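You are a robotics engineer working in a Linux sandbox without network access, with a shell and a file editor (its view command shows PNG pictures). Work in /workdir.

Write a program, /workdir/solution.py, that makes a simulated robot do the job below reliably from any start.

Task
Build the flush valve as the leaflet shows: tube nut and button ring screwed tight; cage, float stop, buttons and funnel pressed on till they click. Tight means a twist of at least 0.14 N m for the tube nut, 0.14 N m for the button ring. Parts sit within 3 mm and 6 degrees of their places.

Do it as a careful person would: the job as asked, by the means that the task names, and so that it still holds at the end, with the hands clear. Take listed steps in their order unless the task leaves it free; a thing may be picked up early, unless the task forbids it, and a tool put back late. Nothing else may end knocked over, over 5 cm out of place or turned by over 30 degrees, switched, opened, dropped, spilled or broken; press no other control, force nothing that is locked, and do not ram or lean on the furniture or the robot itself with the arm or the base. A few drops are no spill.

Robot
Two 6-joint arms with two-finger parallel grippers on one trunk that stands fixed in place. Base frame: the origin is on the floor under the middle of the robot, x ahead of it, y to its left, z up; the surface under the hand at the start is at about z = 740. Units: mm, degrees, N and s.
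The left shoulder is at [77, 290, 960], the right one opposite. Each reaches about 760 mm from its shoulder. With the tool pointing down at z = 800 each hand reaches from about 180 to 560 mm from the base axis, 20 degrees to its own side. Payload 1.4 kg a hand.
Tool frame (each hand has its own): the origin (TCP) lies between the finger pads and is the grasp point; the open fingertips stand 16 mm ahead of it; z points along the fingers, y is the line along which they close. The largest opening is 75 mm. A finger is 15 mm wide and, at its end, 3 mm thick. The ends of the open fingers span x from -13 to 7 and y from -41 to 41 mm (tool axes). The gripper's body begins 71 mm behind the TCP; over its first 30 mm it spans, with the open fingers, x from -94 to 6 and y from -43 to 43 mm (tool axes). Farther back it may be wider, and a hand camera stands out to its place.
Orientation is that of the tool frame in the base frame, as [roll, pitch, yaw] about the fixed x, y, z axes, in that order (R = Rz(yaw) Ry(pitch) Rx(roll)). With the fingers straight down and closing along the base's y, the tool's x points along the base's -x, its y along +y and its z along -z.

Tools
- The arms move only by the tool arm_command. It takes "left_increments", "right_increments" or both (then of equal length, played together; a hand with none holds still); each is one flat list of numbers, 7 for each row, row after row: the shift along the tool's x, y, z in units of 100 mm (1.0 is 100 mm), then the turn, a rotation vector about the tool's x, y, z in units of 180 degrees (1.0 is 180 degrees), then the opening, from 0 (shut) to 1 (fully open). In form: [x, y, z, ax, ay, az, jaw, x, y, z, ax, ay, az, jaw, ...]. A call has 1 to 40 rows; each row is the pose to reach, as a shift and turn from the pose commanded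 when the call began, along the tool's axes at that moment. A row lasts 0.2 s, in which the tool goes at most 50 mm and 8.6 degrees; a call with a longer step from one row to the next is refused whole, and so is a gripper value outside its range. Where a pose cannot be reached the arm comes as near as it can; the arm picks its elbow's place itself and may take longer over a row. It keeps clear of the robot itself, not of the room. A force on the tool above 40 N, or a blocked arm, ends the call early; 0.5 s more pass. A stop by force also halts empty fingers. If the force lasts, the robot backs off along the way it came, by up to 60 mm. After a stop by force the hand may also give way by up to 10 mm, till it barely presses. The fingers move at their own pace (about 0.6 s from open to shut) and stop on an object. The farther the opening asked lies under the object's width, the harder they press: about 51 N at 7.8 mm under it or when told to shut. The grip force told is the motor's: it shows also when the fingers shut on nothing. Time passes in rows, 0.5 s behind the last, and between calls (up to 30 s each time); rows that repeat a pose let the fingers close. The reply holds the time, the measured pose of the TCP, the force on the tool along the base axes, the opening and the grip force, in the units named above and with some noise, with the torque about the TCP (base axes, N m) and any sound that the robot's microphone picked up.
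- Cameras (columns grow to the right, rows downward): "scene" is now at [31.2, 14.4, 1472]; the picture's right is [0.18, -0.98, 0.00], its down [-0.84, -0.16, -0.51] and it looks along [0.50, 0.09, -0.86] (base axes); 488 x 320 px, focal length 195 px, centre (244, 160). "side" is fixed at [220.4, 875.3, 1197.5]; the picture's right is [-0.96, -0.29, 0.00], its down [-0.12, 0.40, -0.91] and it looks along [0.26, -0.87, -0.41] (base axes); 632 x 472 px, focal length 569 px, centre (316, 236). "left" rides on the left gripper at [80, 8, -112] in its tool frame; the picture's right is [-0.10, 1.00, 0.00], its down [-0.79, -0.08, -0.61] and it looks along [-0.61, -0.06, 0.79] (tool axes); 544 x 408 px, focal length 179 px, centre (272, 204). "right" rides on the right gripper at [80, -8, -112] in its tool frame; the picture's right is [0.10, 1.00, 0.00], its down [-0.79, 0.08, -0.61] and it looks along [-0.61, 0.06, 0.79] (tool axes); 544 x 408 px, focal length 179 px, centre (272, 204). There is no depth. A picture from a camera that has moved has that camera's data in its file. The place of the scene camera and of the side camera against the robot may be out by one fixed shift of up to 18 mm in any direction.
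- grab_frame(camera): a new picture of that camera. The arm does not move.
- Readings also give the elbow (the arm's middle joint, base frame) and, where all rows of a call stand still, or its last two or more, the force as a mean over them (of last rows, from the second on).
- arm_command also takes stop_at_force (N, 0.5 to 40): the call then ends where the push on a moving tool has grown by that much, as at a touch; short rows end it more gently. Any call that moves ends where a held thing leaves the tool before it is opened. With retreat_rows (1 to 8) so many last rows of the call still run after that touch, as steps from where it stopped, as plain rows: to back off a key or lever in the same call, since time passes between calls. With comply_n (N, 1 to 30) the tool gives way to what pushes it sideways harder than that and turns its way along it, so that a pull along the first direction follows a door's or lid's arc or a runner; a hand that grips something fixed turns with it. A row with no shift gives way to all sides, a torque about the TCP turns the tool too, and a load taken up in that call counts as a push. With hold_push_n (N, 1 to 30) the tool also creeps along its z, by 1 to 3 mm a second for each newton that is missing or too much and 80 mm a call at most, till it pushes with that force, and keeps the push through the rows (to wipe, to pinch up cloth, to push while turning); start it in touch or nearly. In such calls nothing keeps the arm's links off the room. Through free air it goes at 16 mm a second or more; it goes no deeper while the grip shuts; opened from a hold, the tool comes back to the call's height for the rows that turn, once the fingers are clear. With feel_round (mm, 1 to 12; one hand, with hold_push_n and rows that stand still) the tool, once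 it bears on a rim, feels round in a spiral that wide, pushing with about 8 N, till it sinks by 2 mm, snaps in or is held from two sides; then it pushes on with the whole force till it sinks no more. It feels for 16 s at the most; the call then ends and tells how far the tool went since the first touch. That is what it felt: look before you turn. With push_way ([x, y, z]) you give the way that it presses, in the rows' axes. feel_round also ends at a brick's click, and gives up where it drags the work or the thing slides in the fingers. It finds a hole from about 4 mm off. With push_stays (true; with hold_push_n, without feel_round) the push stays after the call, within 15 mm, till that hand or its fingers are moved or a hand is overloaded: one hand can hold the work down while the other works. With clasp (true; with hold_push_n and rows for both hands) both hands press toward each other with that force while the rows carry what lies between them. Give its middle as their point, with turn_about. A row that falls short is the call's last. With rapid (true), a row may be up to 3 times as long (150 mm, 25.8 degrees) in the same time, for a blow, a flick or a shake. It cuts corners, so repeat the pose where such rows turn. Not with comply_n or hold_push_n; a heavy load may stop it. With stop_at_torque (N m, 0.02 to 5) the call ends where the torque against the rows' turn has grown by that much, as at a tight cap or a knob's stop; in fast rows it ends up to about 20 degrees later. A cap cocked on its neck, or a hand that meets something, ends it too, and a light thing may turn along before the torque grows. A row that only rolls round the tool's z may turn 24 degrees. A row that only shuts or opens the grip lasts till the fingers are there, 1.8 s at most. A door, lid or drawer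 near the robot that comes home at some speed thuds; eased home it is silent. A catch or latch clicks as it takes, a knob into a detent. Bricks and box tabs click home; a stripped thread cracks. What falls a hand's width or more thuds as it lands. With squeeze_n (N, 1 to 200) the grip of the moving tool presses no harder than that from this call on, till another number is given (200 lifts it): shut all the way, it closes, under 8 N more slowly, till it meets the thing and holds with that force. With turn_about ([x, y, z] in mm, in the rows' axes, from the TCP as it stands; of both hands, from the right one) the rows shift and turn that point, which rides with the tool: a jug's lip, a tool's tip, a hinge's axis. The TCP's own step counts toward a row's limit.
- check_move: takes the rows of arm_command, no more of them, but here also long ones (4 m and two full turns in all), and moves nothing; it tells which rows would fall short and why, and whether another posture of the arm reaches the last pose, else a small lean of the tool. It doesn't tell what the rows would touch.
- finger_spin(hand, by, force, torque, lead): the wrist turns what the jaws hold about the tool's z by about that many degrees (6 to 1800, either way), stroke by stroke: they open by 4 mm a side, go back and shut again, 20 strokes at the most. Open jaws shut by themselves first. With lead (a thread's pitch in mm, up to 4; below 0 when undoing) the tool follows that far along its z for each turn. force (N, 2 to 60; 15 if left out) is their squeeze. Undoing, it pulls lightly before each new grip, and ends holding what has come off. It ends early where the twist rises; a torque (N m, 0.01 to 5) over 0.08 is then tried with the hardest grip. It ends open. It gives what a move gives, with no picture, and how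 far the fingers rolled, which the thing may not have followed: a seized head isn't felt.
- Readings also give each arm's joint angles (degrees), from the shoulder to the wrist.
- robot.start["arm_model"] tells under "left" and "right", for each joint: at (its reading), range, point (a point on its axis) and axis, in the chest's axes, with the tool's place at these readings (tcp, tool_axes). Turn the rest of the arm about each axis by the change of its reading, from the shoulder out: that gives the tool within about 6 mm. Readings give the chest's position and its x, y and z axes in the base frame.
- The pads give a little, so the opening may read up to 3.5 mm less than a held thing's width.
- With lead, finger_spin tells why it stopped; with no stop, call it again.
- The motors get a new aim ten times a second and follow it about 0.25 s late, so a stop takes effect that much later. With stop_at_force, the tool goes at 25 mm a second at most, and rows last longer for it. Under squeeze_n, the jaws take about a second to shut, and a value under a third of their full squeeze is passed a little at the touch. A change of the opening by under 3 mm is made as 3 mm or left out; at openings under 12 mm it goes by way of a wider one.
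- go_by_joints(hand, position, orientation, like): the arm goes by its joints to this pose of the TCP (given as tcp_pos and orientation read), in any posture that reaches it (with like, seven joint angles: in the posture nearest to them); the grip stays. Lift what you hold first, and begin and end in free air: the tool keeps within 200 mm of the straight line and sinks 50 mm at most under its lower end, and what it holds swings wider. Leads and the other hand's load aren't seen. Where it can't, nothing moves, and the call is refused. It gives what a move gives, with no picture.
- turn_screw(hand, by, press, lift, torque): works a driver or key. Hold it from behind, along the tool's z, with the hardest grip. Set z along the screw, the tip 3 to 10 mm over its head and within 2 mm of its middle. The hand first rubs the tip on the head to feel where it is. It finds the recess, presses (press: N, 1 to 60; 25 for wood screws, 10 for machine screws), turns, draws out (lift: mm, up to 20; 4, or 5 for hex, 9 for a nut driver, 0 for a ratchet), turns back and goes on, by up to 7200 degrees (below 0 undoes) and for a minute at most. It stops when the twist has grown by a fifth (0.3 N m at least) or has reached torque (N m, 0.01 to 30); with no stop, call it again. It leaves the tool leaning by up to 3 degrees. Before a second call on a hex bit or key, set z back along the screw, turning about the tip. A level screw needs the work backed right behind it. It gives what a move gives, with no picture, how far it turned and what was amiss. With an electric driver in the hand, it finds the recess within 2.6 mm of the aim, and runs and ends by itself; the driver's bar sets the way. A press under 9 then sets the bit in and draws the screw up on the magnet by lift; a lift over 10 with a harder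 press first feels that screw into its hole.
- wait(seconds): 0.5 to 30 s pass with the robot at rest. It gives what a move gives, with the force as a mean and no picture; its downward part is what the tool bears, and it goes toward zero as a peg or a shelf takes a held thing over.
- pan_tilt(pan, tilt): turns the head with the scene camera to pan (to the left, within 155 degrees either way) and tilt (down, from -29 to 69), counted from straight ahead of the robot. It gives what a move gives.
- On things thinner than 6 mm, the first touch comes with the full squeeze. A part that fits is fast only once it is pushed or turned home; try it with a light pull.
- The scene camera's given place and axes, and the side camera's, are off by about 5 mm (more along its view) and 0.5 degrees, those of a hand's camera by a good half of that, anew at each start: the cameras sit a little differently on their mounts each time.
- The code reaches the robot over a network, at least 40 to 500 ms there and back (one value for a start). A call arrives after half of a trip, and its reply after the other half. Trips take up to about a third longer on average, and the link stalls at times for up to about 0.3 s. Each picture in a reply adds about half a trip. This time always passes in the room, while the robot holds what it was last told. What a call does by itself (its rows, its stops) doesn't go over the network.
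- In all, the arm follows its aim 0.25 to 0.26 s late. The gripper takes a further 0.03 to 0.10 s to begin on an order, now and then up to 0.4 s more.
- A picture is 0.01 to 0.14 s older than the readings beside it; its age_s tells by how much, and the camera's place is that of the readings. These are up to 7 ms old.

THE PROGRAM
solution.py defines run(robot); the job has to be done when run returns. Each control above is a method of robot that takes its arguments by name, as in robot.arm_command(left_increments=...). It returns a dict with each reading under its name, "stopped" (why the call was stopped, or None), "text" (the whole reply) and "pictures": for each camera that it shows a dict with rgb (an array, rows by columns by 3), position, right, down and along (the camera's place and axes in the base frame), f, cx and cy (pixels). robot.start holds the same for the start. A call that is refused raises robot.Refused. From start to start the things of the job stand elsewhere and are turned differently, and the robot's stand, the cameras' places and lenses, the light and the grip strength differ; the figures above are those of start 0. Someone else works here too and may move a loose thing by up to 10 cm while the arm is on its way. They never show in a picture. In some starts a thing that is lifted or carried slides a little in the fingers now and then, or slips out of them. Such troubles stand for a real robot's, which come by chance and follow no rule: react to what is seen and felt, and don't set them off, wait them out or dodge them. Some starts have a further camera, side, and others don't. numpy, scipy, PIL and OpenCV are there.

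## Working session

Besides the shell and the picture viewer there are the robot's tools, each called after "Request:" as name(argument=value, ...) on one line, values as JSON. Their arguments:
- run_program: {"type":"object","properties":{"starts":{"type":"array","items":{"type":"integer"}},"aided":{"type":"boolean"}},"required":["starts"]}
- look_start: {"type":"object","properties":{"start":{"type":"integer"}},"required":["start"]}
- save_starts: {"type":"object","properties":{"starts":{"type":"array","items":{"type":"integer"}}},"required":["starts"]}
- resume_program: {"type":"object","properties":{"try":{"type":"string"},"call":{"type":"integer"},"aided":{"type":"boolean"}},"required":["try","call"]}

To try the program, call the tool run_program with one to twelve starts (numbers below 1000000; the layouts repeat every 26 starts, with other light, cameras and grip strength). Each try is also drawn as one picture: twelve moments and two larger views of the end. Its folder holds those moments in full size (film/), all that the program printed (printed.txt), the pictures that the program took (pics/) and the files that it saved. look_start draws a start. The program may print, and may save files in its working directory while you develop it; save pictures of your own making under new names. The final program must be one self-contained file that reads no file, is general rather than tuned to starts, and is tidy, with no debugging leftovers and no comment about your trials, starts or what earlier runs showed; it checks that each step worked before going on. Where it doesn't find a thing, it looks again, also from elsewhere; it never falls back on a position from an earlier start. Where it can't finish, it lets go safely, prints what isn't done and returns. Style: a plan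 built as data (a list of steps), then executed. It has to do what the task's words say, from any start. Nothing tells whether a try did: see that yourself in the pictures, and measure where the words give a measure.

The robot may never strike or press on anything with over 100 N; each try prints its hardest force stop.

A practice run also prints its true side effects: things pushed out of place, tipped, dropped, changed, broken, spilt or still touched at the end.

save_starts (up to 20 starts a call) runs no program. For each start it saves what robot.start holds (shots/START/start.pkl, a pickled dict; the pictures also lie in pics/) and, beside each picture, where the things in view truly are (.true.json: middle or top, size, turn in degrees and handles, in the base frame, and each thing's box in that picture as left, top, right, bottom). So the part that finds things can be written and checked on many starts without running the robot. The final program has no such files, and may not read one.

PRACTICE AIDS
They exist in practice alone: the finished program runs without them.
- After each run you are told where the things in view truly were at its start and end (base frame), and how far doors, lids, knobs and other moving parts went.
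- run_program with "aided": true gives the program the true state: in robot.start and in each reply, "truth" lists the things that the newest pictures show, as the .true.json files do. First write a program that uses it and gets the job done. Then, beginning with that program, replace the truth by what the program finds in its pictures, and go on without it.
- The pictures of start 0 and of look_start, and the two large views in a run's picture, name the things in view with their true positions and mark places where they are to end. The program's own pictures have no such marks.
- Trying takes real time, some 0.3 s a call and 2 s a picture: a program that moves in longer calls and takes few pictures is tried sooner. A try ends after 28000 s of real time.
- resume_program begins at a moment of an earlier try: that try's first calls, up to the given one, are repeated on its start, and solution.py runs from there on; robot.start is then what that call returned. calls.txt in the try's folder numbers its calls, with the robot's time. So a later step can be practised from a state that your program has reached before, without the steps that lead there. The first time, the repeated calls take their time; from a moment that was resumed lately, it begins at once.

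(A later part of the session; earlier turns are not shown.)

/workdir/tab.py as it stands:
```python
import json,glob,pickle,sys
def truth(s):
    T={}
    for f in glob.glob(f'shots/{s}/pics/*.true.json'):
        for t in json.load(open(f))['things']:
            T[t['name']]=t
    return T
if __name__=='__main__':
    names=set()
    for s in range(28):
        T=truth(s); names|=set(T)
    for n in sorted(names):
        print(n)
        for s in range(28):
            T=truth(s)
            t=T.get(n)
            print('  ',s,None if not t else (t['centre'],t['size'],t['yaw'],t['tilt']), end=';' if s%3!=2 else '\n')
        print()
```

```bash
cd /workdir; mkdir -p v; cat > mont.py <<'E'
import sys,cv2,numpy as np
def mont(files,cols,out,scale=1,labels=None):
    ims=[cv2.imread(f) if isinstance(f,str) else f for f in files]
    ims=[cv2.resize(i,None,fx=scale,fy=scale,interpolation=cv2.INTER_CUBIC if scale>=1 else cv2.INTER_AREA) for i in ims]
    h=max(i.shape[0] for i in ims);w=max(i.shape[1] for i in ims)
    rows=(len(ims)+cols-1)//cols
    M=np.zeros((rows*h,cols*w,3),np.uint8)
    for k,i in enumerate(ims):
        r,c=divmod(k,cols); M[r*h:r*h+i.shape[0],c*w:c*w+i.shape[1]]=i
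        l=labels[k] if labels else (files[k][-28:] if isinstance(files[k],str) else str(k))
        cv2.putText(M,l,(c*w+3,r*h+12),0,0.4,(0,0,0),3)
        cv2.putText(M,l,(c*w+3,r*h+12),0,0.4,(0,255,255),1)
    cv2.imwrite(out,M)
if __name__=='__main__':
    mont(sys.argv[4:],int(sys.argv[2]),sys.argv[1],float(sys.argv[3]))
E
python3 mont.py v/a.png 3 1 shots/{0,1,2,3,4,5,6,7,8}/pics/000_side.png; python3 mont.py v/b.png 4 1 shots/{0..15}/pics/000_scene.png; for s in {0..39}; do ls shots/$s/pics | grep -c side.png; done | tr '\n' ' '; python3 - <<'E'
import pickle
for s in range(40):
    d=pickle.load(open(f'/workdir/shots/{s}/start.pkl','rb'))
    print(s,{c:(p['rgb'].shape[:2],p['f']) for c,p in d['pictures'].items()}, d['pictures']['scene']['position'], d['pictures']['side']['position'] if 'side' in d['pictures'] else None,d['chest position'])
E
```

```text
1 1 1 1 1 1 1 1 1 1 1 1 1 1 1 1 1 1 1 1 1 1 1 1 1 1 1 1 1 1 1 1 1 1 1 1 1 1 1 1 0 {'scene': ((320, 488), 195.4), 'right': ((408, 544), 179.2), 'left': ((408, 544), 179.2), 'side': ((472, 632), 569.2)} [  31.2   14.4 1472. ] [ 220.4  875.3 1197.5] [0.1, 0.1, 960.1]
1 {'scene': ((320, 488), 228.1), 'right': ((408, 544), 179.2), 'left': ((408, 544), 179.2), 'side': ((472, 632), 584.6)} [  27.5  -16.6 1469.1] [  23.7  689.1 1201.3] [0.0, 0.0, 959.9]
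2 {'scene': ((320, 488), 215.2), 'right': ((408, 544), 179.2), 'left': ((408, 544), 179.2), 'side': ((472, 632), 615.4)} [  38.4   16.4 1479.7] [ -26.1  903.1 1177.5] [0.2, -0.1, 960.1]
3 {'scene': ((320, 488), 223.2), 'right': ((408, 544), 179.2), 'left': ((408, 544), 179.2), 'side': ((472, 632), 648.4)} [  37.9   -1.9 1477.4] [ -71.1 1068.7 1214.5] [-0.1, 0.0, 960.1]
4 {'scene': ((320, 488), 212.7), 'right': ((408, 544), 179.2), 'left': ((408, 544), 179.2), 'side': ((472, 632), 648.4)} [  26.4   -2.1 1466.5] [ 206.7  772.6 1250.9] [-0.1, -0.2, 960.1]
5 {'scene': ((320, 488), 227.5), 'right': ((408, 544), 179.2), 'left': ((408, 544), 179.2), 'side': ((472, 632), 613.1)} [  38.     9.3 1478. ] [ 162.1  894.3 1065.9] [0.1, 0.2, 960.2]
6 {'scene': ((320, 488), 207.1), 'right': ((408, 544), 179.2), 'left': ((408, 544), 179.2), 'side': ((472, 632), 577.4)} [  29.7  -32.9 1475.8] [ 926.8  781.2 1119. ] [-0.1, 0.0, 959.9]
7 {'scene': ((320, 488), 252.1), 'right': ((408, 544), 179.2), 'left': ((408, 544), 179.2), 'side': ((472, 632), 632.5)} [  28.4    9.1 1468.8] [ -98.6  798.1 1111.8] [-0.0, -0.1, 960.0]
8 {'scene': ((320, 488), 198.8), 'right': ((408, 544), 179.2), 'left': ((408, 544), 179.2), 'side': ((472, 632), 600.2)} [  27.3  -14.8 1468.5] [ 337.3  777.9 1069.8] [-0.1, -0.1, 960.0]
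9 {'scene': ((320, 488), 197.5), 'right': ((408, 544), 179.2), 'left': ((408, 544), 179.2), 'side': ((472, 632), 523.9)} [  26.7  -20.  1469.2] [-103.9 -824.8 1175.7] [-0.1, 0.1, 960.0]
10 {'scene': ((320, 488), 224.3), 'right': ((408, 544), 179.2), 'left': ((408, 544), 179.2), 'side': ((472, 632), 549.6)} [  36.8    1.5 1476.1] [ 163.6  875.  1161.9] [0.0, -0.0, 960.0]
11 {'scene': ((320, 488), 191.3), 'right': ((408, 544), 179.2), 'left': ((408, 544), 179.2), 'side': ((472, 632), 594.7)} [  37.3    5.4 1477. ] [ 341.1  895.9 1201.8] [-0.1, -0.0, 960.0]
12 {'scene': ((320, 488), 211.4), 'right': ((408, 544), 179.2), 'left': ((408, 544), 179.2), 'side': ((472, 632), 622.7)} [  25.9   24.5 1469.5] [-175.7  870.4 1092.6] [0.2, 0.0, 960.1]
13 {'scene': ((320, 488), 194.6), 'right': ((408, 544), 179.2), 'left': ((408, 544), 179.2), 'side': ((472, 632), 602.2)} [  18.7   15.5 1462. ] [  43.4  810.  1165.9] [-0.2, 0.0, 960.0]
14 {'scene': ((320, 488), 204.0), 'right': ((408, 544), 179.2), 'left': ((408, 544), 179.2), 'side': ((472, 632), 637.7)} [  48.    17.6 1492.2] [ 295.1  911.  1131. ] [0.1, 0.1, 959.9]
15 {'scene': ((320, 488), 195.0), 'right': ((408, 544), 179.2), 'left': ((408, 544), 179.2), 'side': ((472, 632), 648.4)} [3.2200e+01 1.0000e-01 1.4715e+03] [ 160.4  898.5 1063.3] [0.1, -0.0, 959.9]
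16 {'scene': ((320, 488), 231.6), 'right': ((408, 544), 179.2), 'left': ((408, 544), 179.2), 'side': ((472, 632), 543.7)} [  39.     2.  1478.6] [ 337.8  877.8 1296.5] [-0.0, -0.1, 960.1]
17 {'scene': ((320, 488), 190.4), 'right': ((408, 544), 179.2), 'left': ((408, 544), 179.2), 'side': ((472, 632), 595.7)} [  43.7  -30.8 1491.2] [ 769.2  815.2 1159.3] [0.1, -0.2, 959.8]
18 {'scene': ((320, 488), 194.5), 'right': ((408, 544), 179.2), 'left': ((408, 544), 179.2), 'side': ((472, 632), 615.4)} [  30.1   -8.5 1470.1] [-219.2 -682.1 1113.6] [0.1, -0.2, 960.1]
19 {'scene': ((320, 488), 188.5), 'right': ((408, 544), 179.2), 'left': ((408, 544), 179.2), 'side': ((472, 632), 648.4)} [  24.6  -14.5 1466.3] [ 331.9  845.9 1118.2] [0.1, 0.0, 960.0]
20 {'scene': ((320, 488), 192.5), 'right': ((408, 544), 179.2), 'left': ((408, 544), 179.2), 'side': ((472, 632), 633.6)} [  35.1  -28.9 1479.8] [  -8.6  625.7 1249.3] [-0.0, -0.0, 960.0]
21 {'scene': ((320, 488), 223.2), 'right': ((408, 544), 179.2), 'left': ((408, 544), 179.2), 'side': ((472, 632), 611.6)} [  26.5   13.3 1467.7] [ 117.2  857.8 1218.9] [0.1, -0.1, 960.1]
22 {'scene': ((320, 488), 214.0), 'right': ((408, 544), 179.2), 'left': ((408, 544), 179.2), 'side': ((472, 632), 599.7)} [  40.4    2.3 1480.2] [  85.3  848.9 1093.1] [-0.0, 0.2, 959.9]
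23 {'scene': ((320, 488), 194.1), 'right': ((408, 544), 179.2), 'left': ((408, 544), 179.2), 'side': ((472, 632), 611.4)} [  33.4  -13.9 1474. ] [ 869.1  722.9 1159. ] [0.2, -0.2, 960.0]
24 {'scene': ((320, 488), 200.2), 'right': ((408, 544), 179.2), 'left': ((408, 544), 179.2), 'side': ((472, 632), 648.4)} [  28.6   13.1 1469.3] [  15.1  853.8 1114.9] [-0.1, -0.2, 960.0]
25 {'scene': ((320, 488), 185.8), 'right': ((408, 544), 179.2), 'left': ((408, 544), 179.2), 'side': ((472, 632), 648.4)} [  27.5   20.5 1469.9] [ -73.4  898.4 1077.7] [-0.1, 0.0, 960.1]
26 {'scene': ((320, 488), 208.6), 'right': ((408, 544), 179.2), 'left': ((408, 544), 179.2), 'side': ((472, 632), 635.8)} [ 3.4900e+01 -9.0000e-01  1.4742e+03] [ -14.9  781.2 1143.6] [0.2, -0.0, 960.0]
27 {'scene': ((320, 488), 203.8), 'right': ((408, 544), 179.2), 'left': ((408, 544), 179.2), 'side': ((472, 632), 586.8)} [  22.8  -24.9 1467.2] [  24.7  682.7 1219.8] [0.0, -0.0, 959.9]
28 {'scene': ((320, 488), 200.8), 'right': ((408, 544), 179.2), 'left': ((408, 544), 179.2), 'side': ((472, 632), 585.4)} [  28.6   11.1 1469. ] [ -53.5  862.9 1251.7] [-0.1, -0.1, 960.0]
29 {'scene': ((320, 488), 211.7), 'right': ((408, 544), 179.2), 'left': ((408, 544), 179.2), 'side': ((472, 632), 538.0)} [  45.6  -11.  1487.5] [ -62.7  657.4 1200.8] [-0.1, 0.0, 959.9]
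30 {'scene': ((320, 488), 189.1), 'right': ((408, 544), 179.2), 'left': ((408, 544), 179.2), 'side': ((472, 632), 600.6)} [ 4.0600e+01 -2.0000e-01  1.4804e+03] [ 226.9  771.5 1263.1] [0.0, 0.1, 960.1]
31 {'scene': ((320, 488), 204.5), 'right': ((408, 544), 179.2), 'left': ((408, 544), 179.2), 'side': ((472, 632), 648.4)} [  35.8   13.3 1476.3] [ -74.3  773.3 1085.3] [0.0, 0.1, 960.0]
32 {'scene': ((320, 488), 202.7), 'right': ((408, 544), 179.2), 'left': ((408, 544), 179.2), 'side': ((472, 632), 574.2)} [  32.6  -31.3 1478.2] [ 889.8  814.5 1093.3] [0.1, -0.0, 960.0]
33 {'scene': ((320, 488), 181.9), 'right': ((408, 544), 179.2), 'left': ((408, 544), 179.2), 'side': ((472, 632), 567.3)} [  33.    29.  1477.6] [  28.8  831.1 1194.4] [-0.1, 0.0, 959.9]
34 {'scene': ((320, 488), 219.0), 'right': ((408, 544), 179.2), 'left': ((408, 544), 179.2), 'side': ((472, 632), 648.4)} [  30.2   -4.7 1470. ] [ 788.2  705.9 1155.3] [-0.1, 0.1, 960.0]
35 {'scene': ((320, 488), 240.7), 'right': ((408, 544), 179.2), 'left': ((408, 544), 179.2), 'side': ((472, 632), 533.9)} [  29.1  -18.9 1470.9] [ -82.2 -790.4 1293.3] [-0.3, 0.1, 960.0]
36 {'scene': ((320, 488), 224.7), 'right': ((408, 544), 179.2), 'left': ((408, 544), 179.2), 'side': ((472, 632), 648.4)} [  37.7   -3.6 1477.2] [  -9.2 1120.6 1401.8] [-0.1, 0.0, 960.0]
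37 {'scene': ((320, 488), 203.5), 'right': ((408, 544), 179.2), 'left': ((408, 544), 179.2), 'side': ((472, 632), 595.5)} [  34.1    4.3 1473.6] [  47.8  807.9 1274.7] [-0.0, -0.0, 960.0]
38 {'scene': ((320, 488), 210.2), 'right': ((408, 544), 179.2), 'left': ((408, 544), 179.2), 'side': ((472, 632), 535.0)} [  25.4   27.  1469.9] [ 136.5  981.7 1278.1] [-0.0, 0.1, 959.9]
39 {'scene': ((320, 488), 221.8), 'right': ((408, 544), 179.2), 'left': ((408, 544), 179.2), 'side': ((472, 632), 589.6)} [  32.6   14.4 1473.2] [ 106.2  860.8 1071.9] [0.1, 0.0, 960.0]
```

View /workdir/v/a.png

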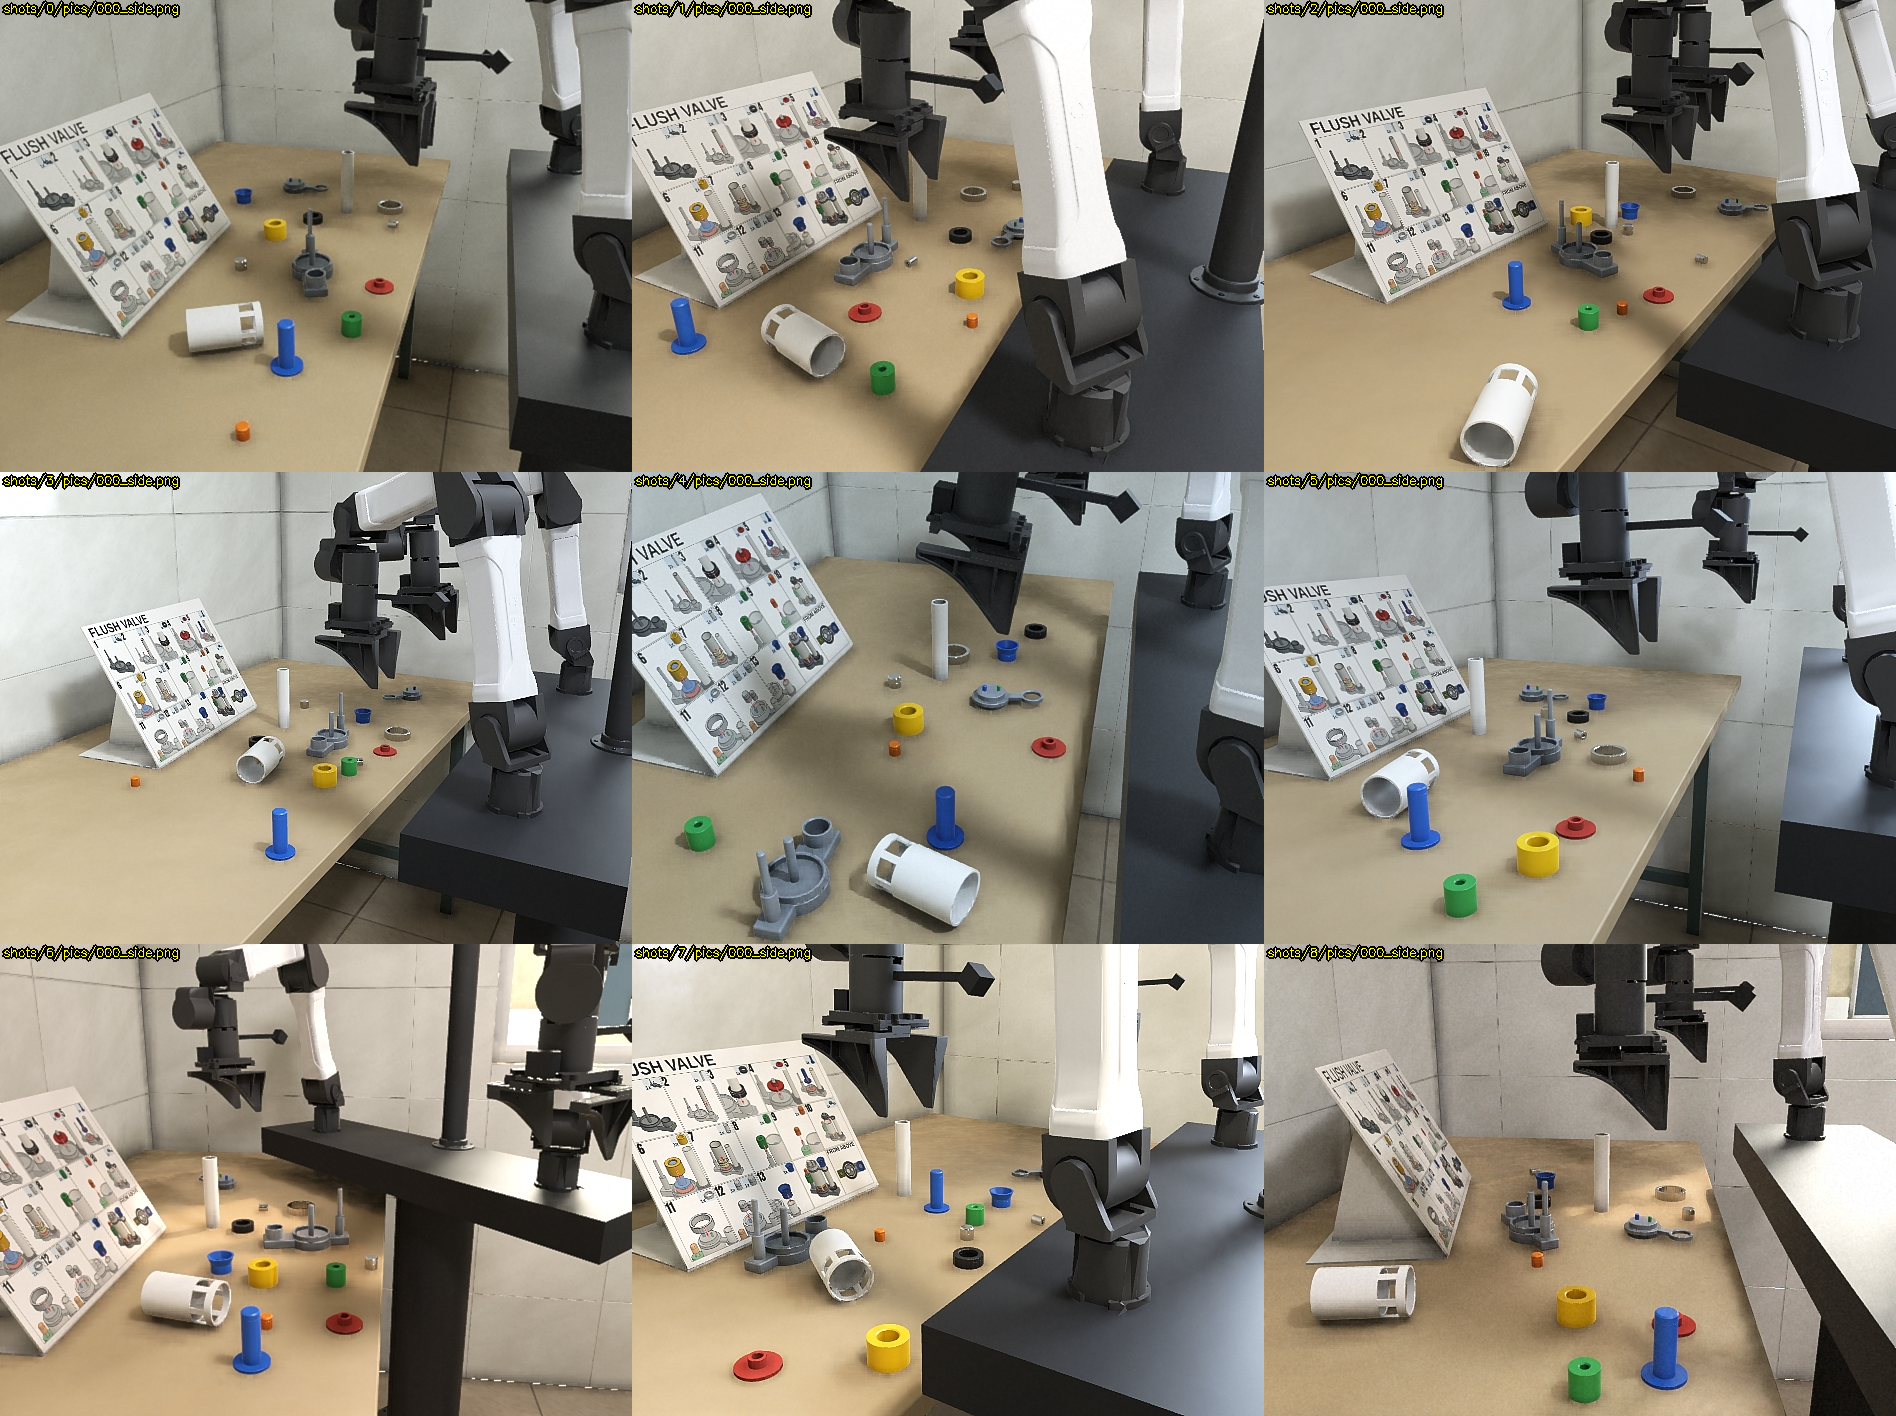

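View /workdir/v/b.png

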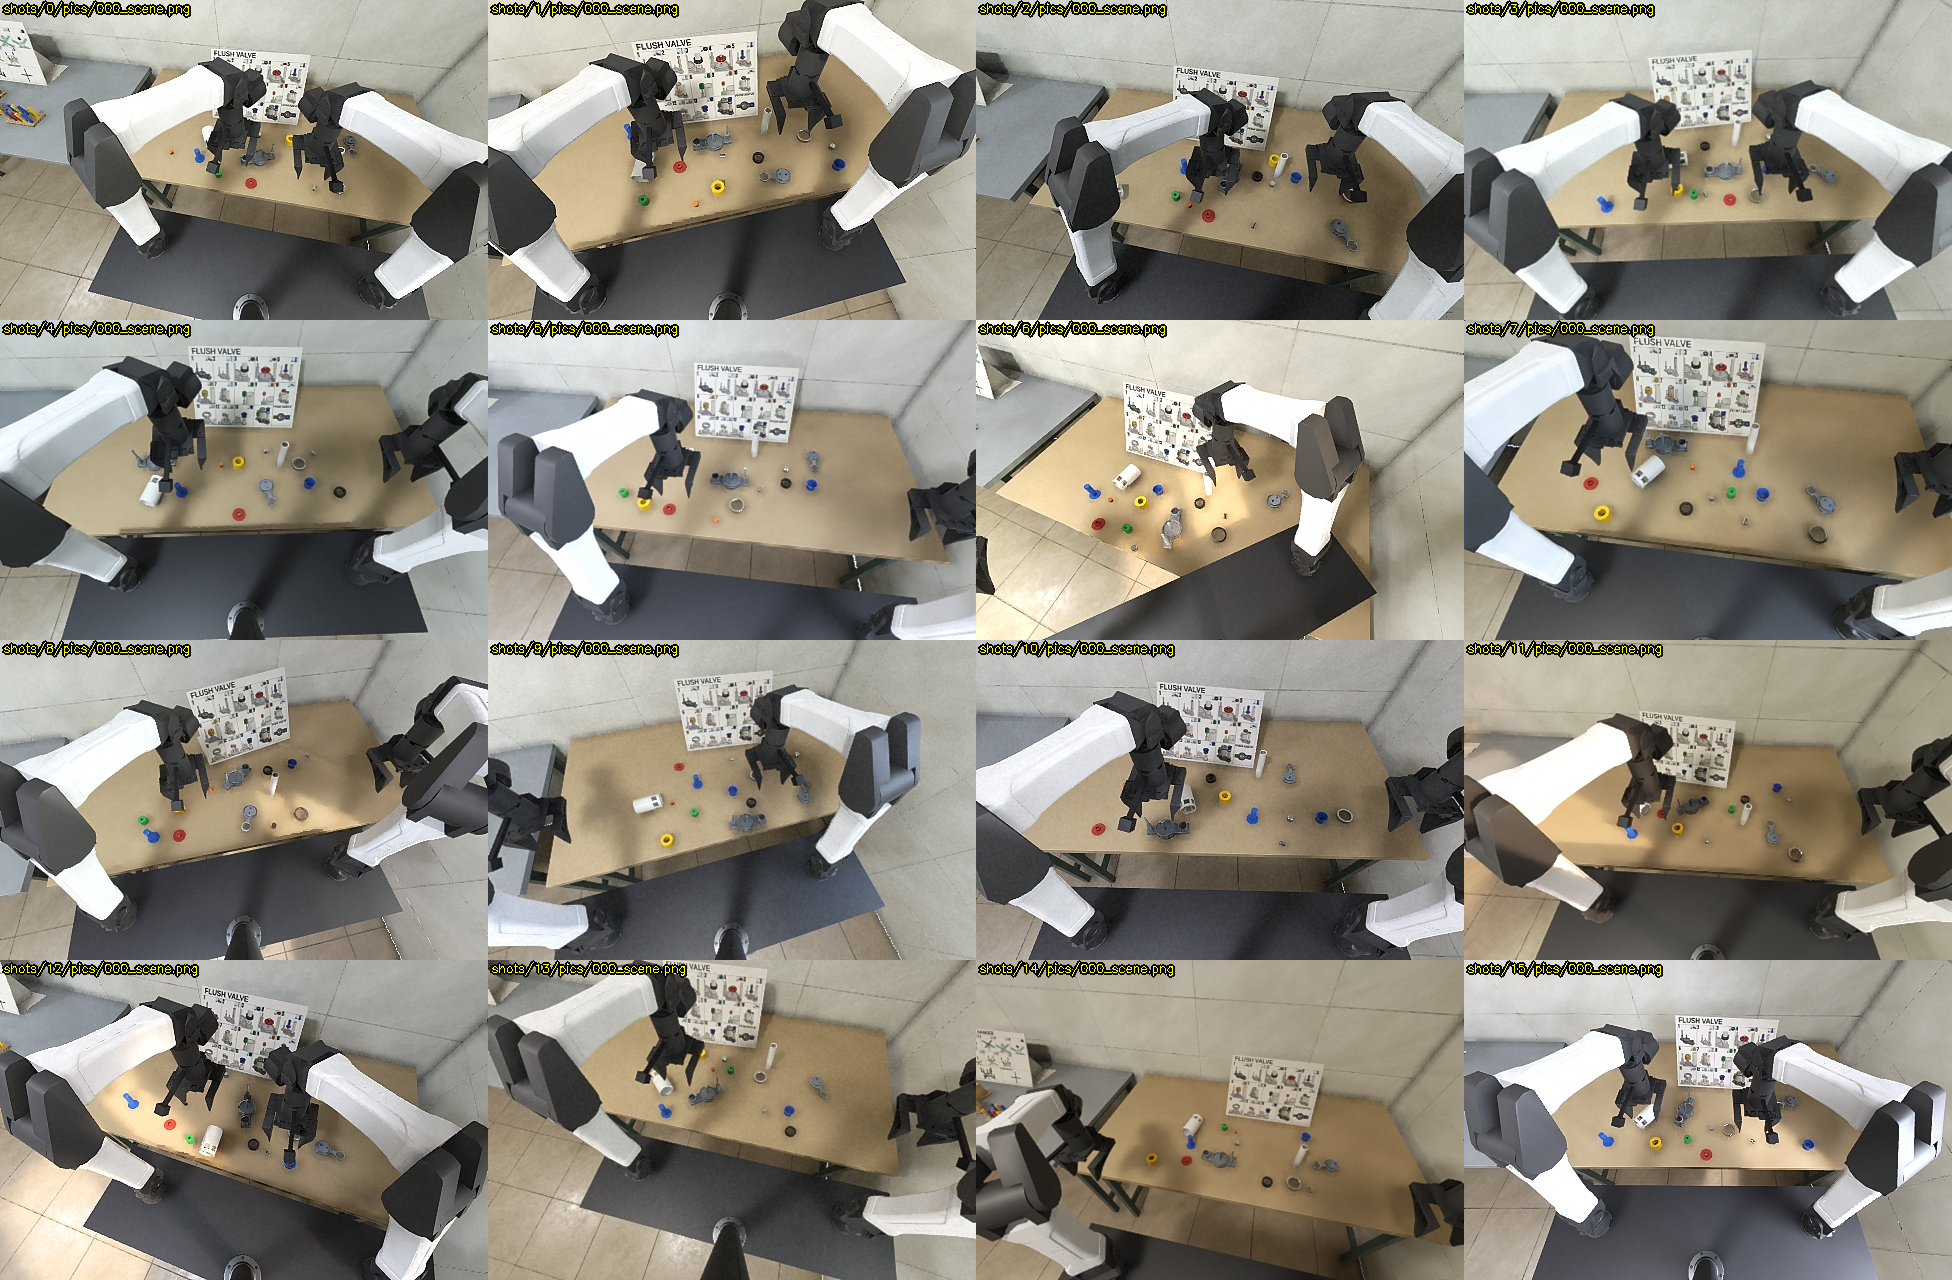

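```bash
cd /workdir; python3 mont.py v/a.png 4 0.75 shots/{9..28}/pics/000_side.png; python3 - <<'E'
import cv2
i=cv2.imread('/workdir/shots/7/pics/000_side.png')[90:350,0:260]
cv2.imwrite('/workdir/v/b.png',cv2.resize(i,None,fx=5,fy=5,interpolation=cv2.INTER_LANCZOS4))
E
```

```text
(no output)
```

View /workdir/v/a.png

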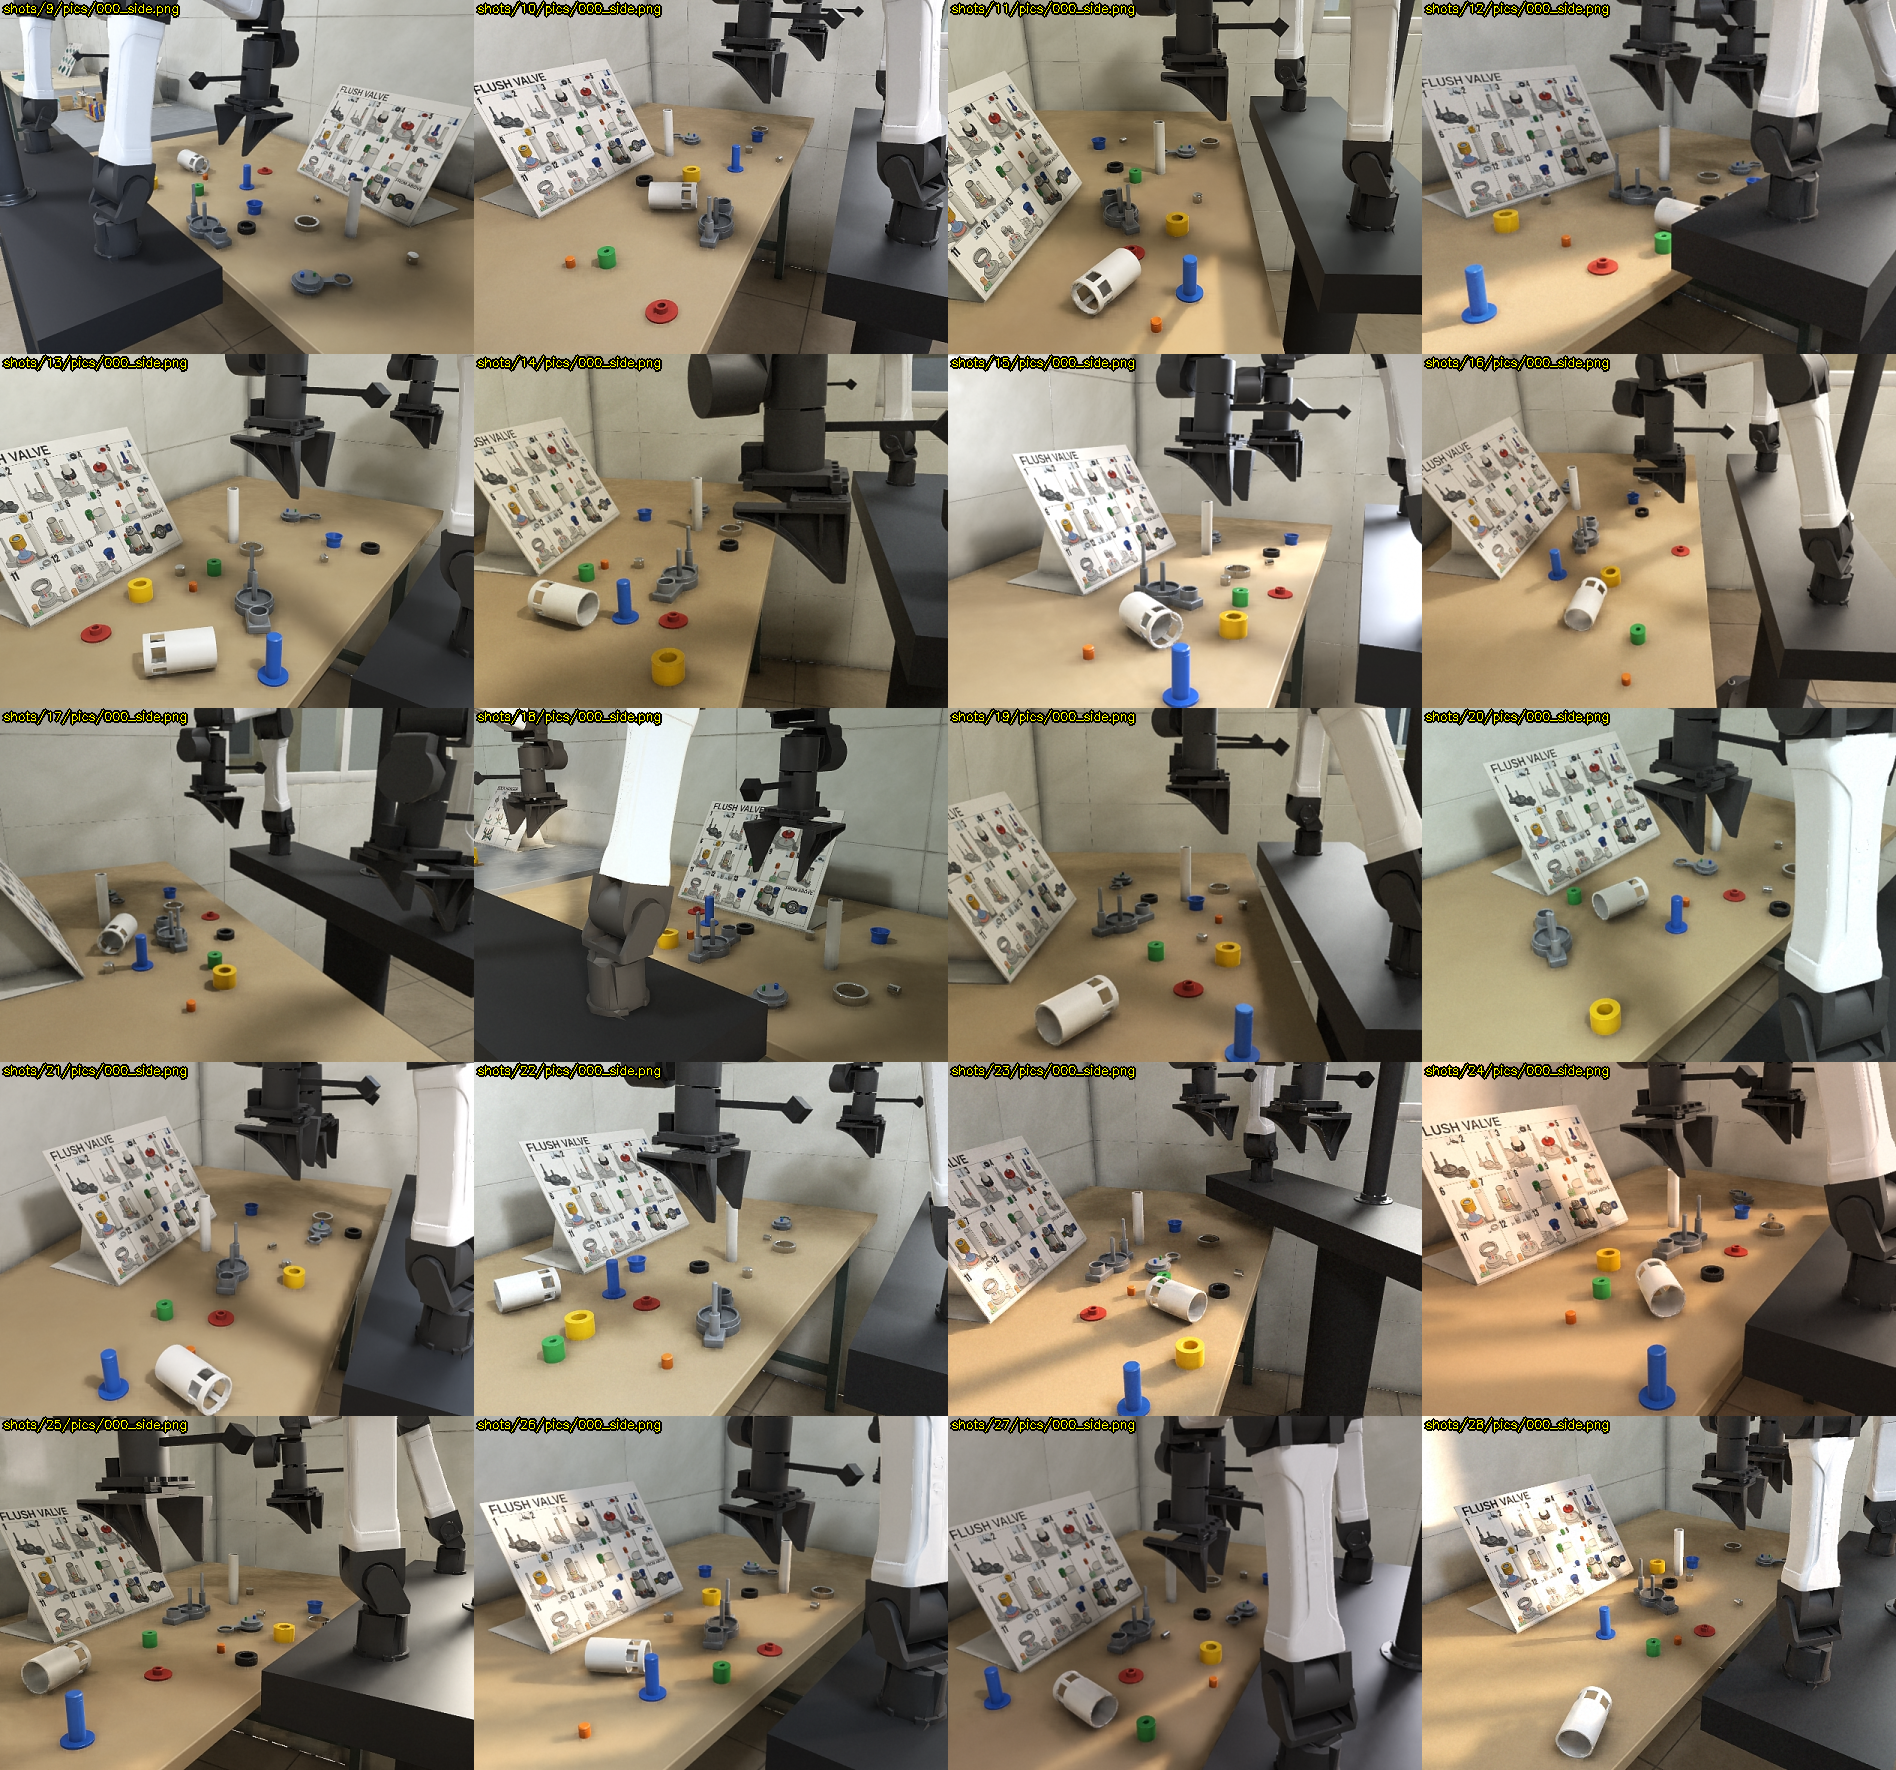

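View /workdir/v/b.png

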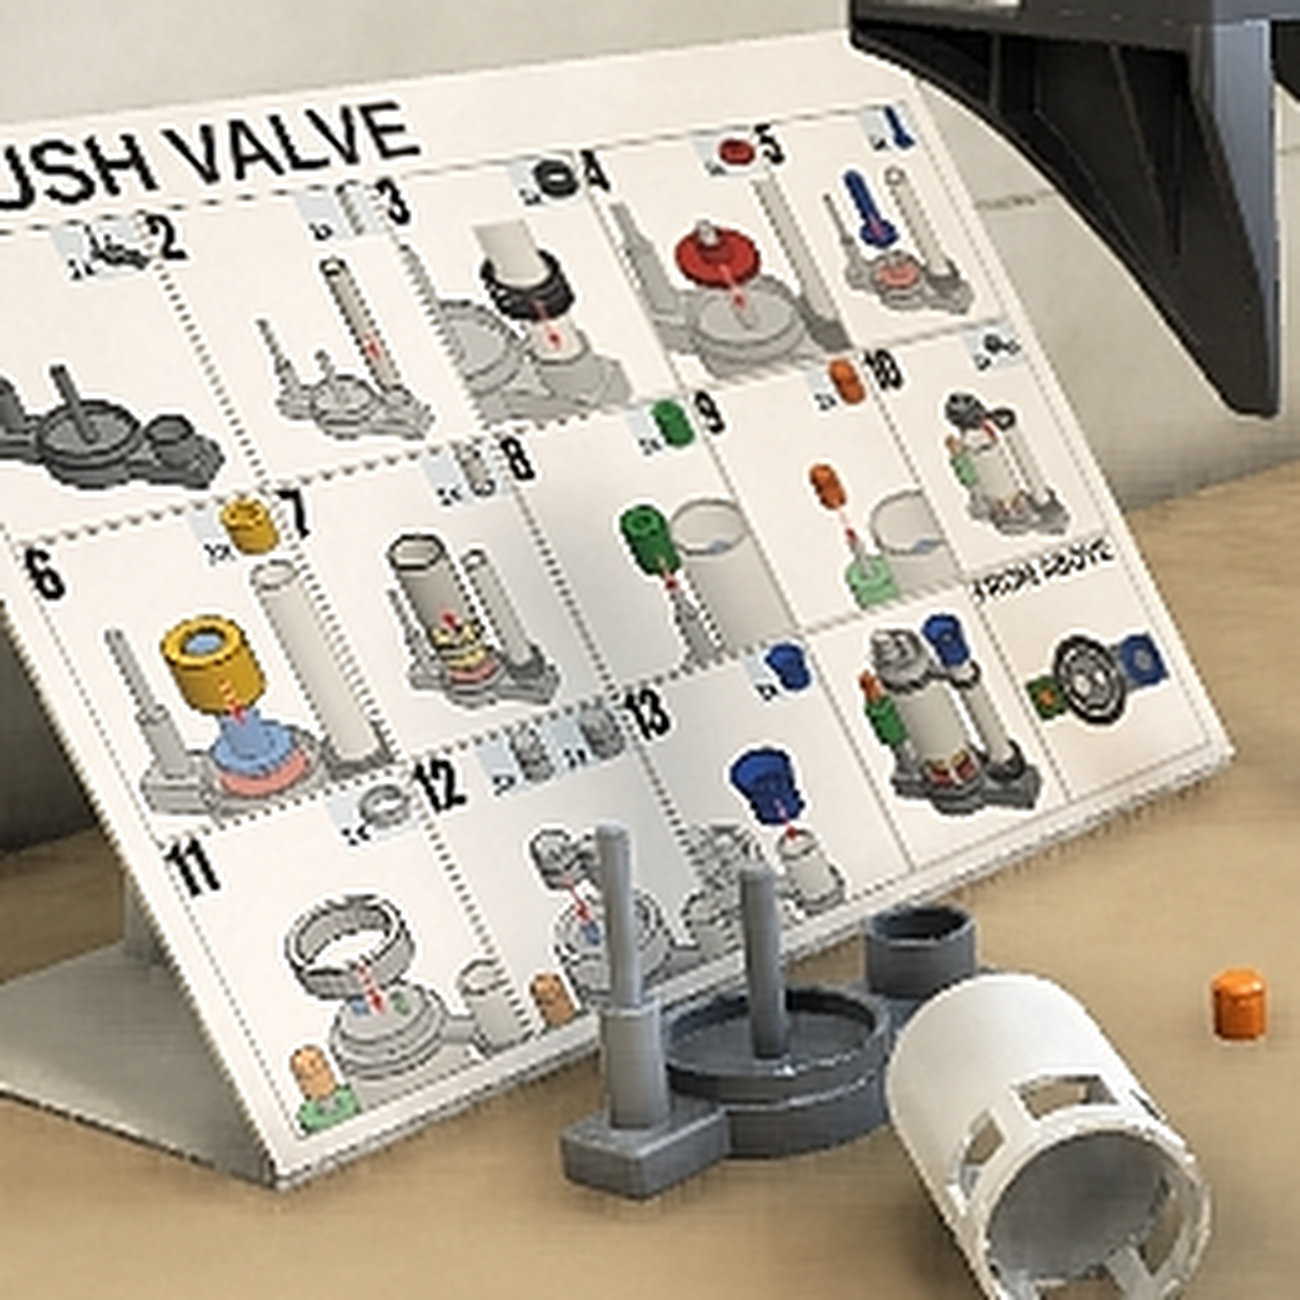

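```bash
cd /workdir; cat > kin_test.py <<'E'
import pickle,numpy as np
from scipy.spatial.transform import Rotation as Rot
np.set_printoptions(precision=2,suppress=True,linewidth=160)
def fk(m,q):
    T=np.eye(4); pts=[];axs=[]
    for i in range(7):
        a=np.array(m['axis'][i]);p=np.array(m['point'][i])
        pts.append(T[:3,:3]@p+T[:3,3]);axs.append(T[:3,:3]@a)
        if i==2: continue
        a=a/np.linalg.norm(a)
        R=Rot.from_rotvec(a*np.radians(q[i]-m['at'][i])).as_matrix()
        S=np.eye(4);S[:3,:3]=R;S[:3,3]=p-R@p
        T=T@S
    T0=np.eye(4);T0[:3,:3]=np.array(m['tool_axes']).T;T0[:3,3]=m['tcp']
    return T@T0,np.array(pts),np.array(axs)
for s in [0,1,5,9]:
    d=pickle.load(open(f'shots/{s}/start.pkl','rb'))
    for h in ['left','right']:
        m=d['arm_model'][h]
        T,p,a=fk(m,[0,0,0,90,90,90,0])
        print(s,h,T[:3].ravel()); 
        if s==0: print(np.c_[p,a*100], m['range'])
        else: print(p[[1,3,4,5,6]].ravel())
E
python3 kin_test.py
cat > solution.py <<'E'
import time,os,sys
import numpy as np
def run(robot):
    print(os.getcwd(), os.listdir('.'), sys.version, os.cpu_count(), os.path.exists('/workdir/tab.py'))
    print([a for a in dir(robot) if not a.startswith('_')])
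    print(robot.start.keys())
    print(robot.start.get('truth'))
    def show(tag,r,t0):
        print('==',tag,round(time.time()-t0,2),list(r.keys()),list(r.get('pictures',{}).keys()))
        print(r['text'])
    t=time.time(); r=robot.arm_command(left_increments=[0,0,0.3,0,0,0,1]); show('arm',r,t)
    t=time.time(); r=robot.wait(seconds=1); show('wait',r,t)
    t=time.time(); r=robot.grab_frame(camera='left'); show('grab',r,t)
    print(r.get('truth'))
    t=time.time(); r=robot.check_move(left_increments=[0,0,0.3,0,0,0,1,-5,0,0,0,0,0,1]); show('check',r,t)
    t=time.time(); r=robot.pan_tilt(pan=0,tilt=55); show('pan',r,t)
    t=time.time(); r=robot.go_by_joints(hand='right',position=[300,-300,950],orientation=[180,0,180]); show('go',r,t)
    t=time.time(); r=robot.arm_command(left_increments=[0,0,0,0,0,0,0]*40); show('arm',r,t)
E
```

```text
0 left [ -1.    -0.    -0.   281.    -0.     1.     0.   300.07  -0.     0.    -1.    83.71]
[[  60.    300.    -40.9     0.      0.   -100.  ]
 [  80.01  300.      0.     -0.    100.      0.  ]
 [  80.01  300.      0.      0.      0.      0.  ]
 [  80.01  299.93  264.02   -0.    100.     -0.  ]
 [ 325.04  300.    324.02   -0.    100.      0.  ]
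 [ 364.49  300.03  250.    100.      0.01    0.  ]
 [ 325.01  300.03  214.7     0.     -0.    100.  ]] [[-148.0, 173.0], [-88.0, 118.0], [0.0, 0.0], [2.0, 175.0], [-88.0, 88.0], [2.0, 178.0], [-118.0, 118.0]]
0 right [  -1.     -0.     -0.    280.94    0.      1.      0.   -299.99    0.      0.     -1.     83.73]
[[  60.   -300.    -40.9     0.      0.    100.  ]
 [  79.98 -300.02    0.      0.    100.      0.  ]
 [  79.98 -300.02    0.      0.      0.      0.  ]
 [  80.03 -299.98  263.98    0.    100.     -0.  ]
 [ 325.02 -300.04  324.02    0.    100.     -0.  ]
 [ 364.49 -300.05  249.98 -100.01    0.      0.02]
 [ 325.   -300.06  214.72   -0.02    0.01 -100.  ]] [[-148.0, 173.0], [-88.0, 118.0], [0.0, 0.0], [2.0, 175.0], [-88.0, 88.0], [2.0, 178.0], [-118.0, 118.0]]
1 left [ -1.     0.     0.   281.01   0.     1.    -0.   299.98  -0.    -0.    -1.    83.69]
[ 80.03 299.96   0.    80.02 299.95 263.98 325.   299.93 323.99 364.49 299.98 250.07 324.99 299.96 214.69]
1 right [  -1.      0.     -0.    281.01    0.      1.     -0.   -300.06    0.     -0.     -1.     83.73]
[  79.99 -299.99    0.     79.95 -299.98  263.96  325.01 -299.94  324.03  364.45 -300.    250.    325.02 -299.97  214.73]
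5 left [ -1.     0.    -0.   281.     0.     1.    -0.   299.96   0.    -0.    -1.    83.73]
[ 80.03 300.01   0.    79.97 299.95 263.95 325.01 299.91 323.97 364.53 299.97 250.   325.02 300.03 214.67]
5 right [  -1.     -0.      0.    281.06    0.      1.     -0.   -299.95   -0.     -0.     -1.     83.76]
[  79.95 -299.95    0.     79.96 -299.93  264.03  325.03 -299.95  324.02  364.53 -299.99  250.02  325.05 -300.    214.71]
9 left [ -1.    -0.     0.   280.98  -0.     1.    -0.   299.97  -0.    -0.    -1.    83.67]
[ 79.99 300.01  -0.    79.98 299.99 263.99 325.01 299.96 324.   364.5  299.96 250.02 324.99 299.98 214.69]
9 right [  -1.      0.     -0.    280.98   -0.      1.      0.   -300.02    0.      0.     -1.     83.63]
[  80.04 -299.98    0.     80.03 -299.94  263.95  324.97 -299.95  323.95  364.51 -300.02  249.93  325.04 -299.97  214.65]
```

Request:
run_program(starts=[1], aided=true)

```text
start 1: the program ran to its end; ended at 15 s after 7 calls; force stops 0; side effects: none; picture: runs/004_start1/film.png
truly, at the start (base frame, mm): valve foot middle [487.0, -53.0, 790.0], turned 89.0 degrees; valve seal middle [415.0, 79.0, 747.0], turned 35.0 degrees; valve piston middle [589.0, 240.0, 774.0], turned 112.0 degrees; ring float middle [299.0, -40.0, 755.0], turned -25.0 degrees; overflow tube middle [493.0, -258.0, 807.0], turned -94.0 degrees; side float middle [311.0, 207.0, 754.0], turned -119.0 degrees; valve cover middle [301.0, -242.0, 755.0], turned 80.0 degrees; tube nut middle [386.0, -207.0, 747.0], turned 53.0 degrees; valve cage middle [431.0, 199.0, 768.0], turned -107.0 degrees; float stop middle [262.0, 42.0, 748.0], turned -90.0 degrees; button ring middle [440.0, -407.0, 747.0], turned 142.0 degrees; large flush button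 middle [370.0, -490.0, 749.0], turned 126.0 degrees; small flush button middle [421.0, -80.0, 747.0], turned 78.0 degrees; overflow funnel middle [291.0, -475.0, 753.0], turned 124.0 degrees; leaflet middle [693.0, -58.0, 873.0], turned -94.0 degrees
truly, at the end (base frame, mm): valve foot middle [487.0, -53.0, 790.0], turned 89.0 degrees; valve seal middle [415.0, 79.0, 747.0], turned 35.0 degrees; valve piston middle [589.0, 240.0, 774.0], turned 112.0 degrees; ring float middle [299.0, -40.0, 755.0], turned -25.0 degrees; overflow tube middle [493.0, -258.0, 807.0], turned -94.0 degrees; side float middle [311.0, 207.0, 754.0], turned -119.0 degrees; valve cover middle [301.0, -242.0, 755.0], turned 80.0 degrees; tube nut middle [386.0, -207.0, 747.0], turned 53.0 degrees; valve cage middle [431.0, 199.0, 768.0], turned -107.0 degrees; float stop middle [262.0, 42.0, 748.0], turned -90.0 degrees; button ring middle [440.0, -407.0, 747.0], turned 142.0 degrees; large flush button middle [370.0, -490.0, 749.0], turned 126.0 degrees; small flush button middle [421.0, -80.0, 747.0], turned 78.0 degrees; overflow funnel middle [291.0, -475.0, 753.0], turned 124.0 degrees; leaflet middle [693.0, -58.0, 873.0], turned -94.0 degrees
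o 0.65 ['stopped', 'text', 'time_s', 'left_tcp_pos', 'left_orientation', 'left_contact_force', 'left_ft_torque', 'left_opening', 'left_gripper_force', 'left_joint angles', 'left_elbow', 'right_tcp_pos', 'right_orientation', 'right_contact_force', 'right_ft_torque', 'right_opening', 'right_gripper_force', 'right_joint angles', 'right_elbow', 'chest position', 'chest axes', 'head pan, tilt', 'truth', 'pictures'] []
time_s: 5.9
left_tcp_pos: [322.5, 84.6, 935.9]
left_orientation: [-179.5, 0.2, 179.8]
left_contact_force: [-1.4, 0.7, 0.7]
left_ft_torque: [0.01, 0.01, 0.0]
left_opening: 75.1
left_gripper_force: 0.2
left_joint angles: [35.0, 22.8, 0.0, 87.1, 69.7, 89.7, 34.8]
left_elbow: [160.2, 230.1, 1202.8]
right_tcp_pos: [301.4, -299.2, 950.2]
right_orientation: [-179.9, 0.3, -179.9]
right_contact_force: [3.5, 0.6, 1.7]
right_ft_torque: [-0.02, 0.11, -0.04]
right_opening: 75.1
right_gripper_force: 0.1
right_joint angles: [0.2, 3.1, 0.0, 108.1, 68.5, 90.1, 0.1]
right_elbow: [94.0, -300.0, 1223.8]
chest position: [0.0, 0.0, 959.9]
chest axes: [[1.0, 0.0, 0.0], [0.0, 1.0, 0.0], [0.0, 0.0, 1.0]]
head pan, tilt: [0.1, 55.1]
== arm 4.38 ['stopped', 'text', 'time_s', 'left_tcp_pos', 'left_orientation', 'left_contact_force', 'left_mean force', 'left_ft_torque', 'left_opening', 'left_gripper_force', 'left_joint angles', 'left_elbow', 'right_tcp_pos', 'right_orientation', 'right_contact_force', 'right_mean force', 'right_ft_torque', 'right_opening', 'right_gripper_force', 'right_joint angles', 'right_elbow', "left joints allow a turn about the tool's z of", 'chest position', 'chest axes', 'head pan, tilt', 'truth', 'pictures'] []
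time_s: 15.1
left_tcp_pos: [322.6, 85.0, 934.4]
left_orientation: [-179.5, 0.0, 179.9]
left_contact_force: [1.0, -0.7, 1.0]
left_mean force: [0.71, -0.63, 0.53]
left_ft_torque: [0.02, 0.04, 0.0]
left_opening: 0.0
left_gripper_force: 42.7
left_joint angles: [34.8, 22.9, 0.0, 87.4, 69.4, 89.6, 34.8]
left_elbow: [161.1, 230.2, 1202.9]
right_tcp_pos: [300.6, -299.3, 950.3]
right_orientation: [-179.9, 0.0, -179.9]
right_contact_force: [2.1, 0.2, 0.4]
right_mean force: [1.23, 0.33, 0.34]
right_ft_torque: [-0.01, -0.01, 0.01]
right_opening: 75.1
right_gripper_force: 0.1
right_joint angles: [0.2, 3.1, 0.0, 108.2, 68.7, 90.1, 0.1]
right_elbow: [94.0, -300.0, 1223.8]
left joints allow a turn about the tool's z of: [160.0, -80.0]
chest position: [0.0, 0.0, 959.9]
chest axes: [[1.0, 0.0, 0.0], [0.0, 1.0, 0.0], [0.0, 0.0, 1.0]]
head pan, tilt: [0.1, 55.1]
```

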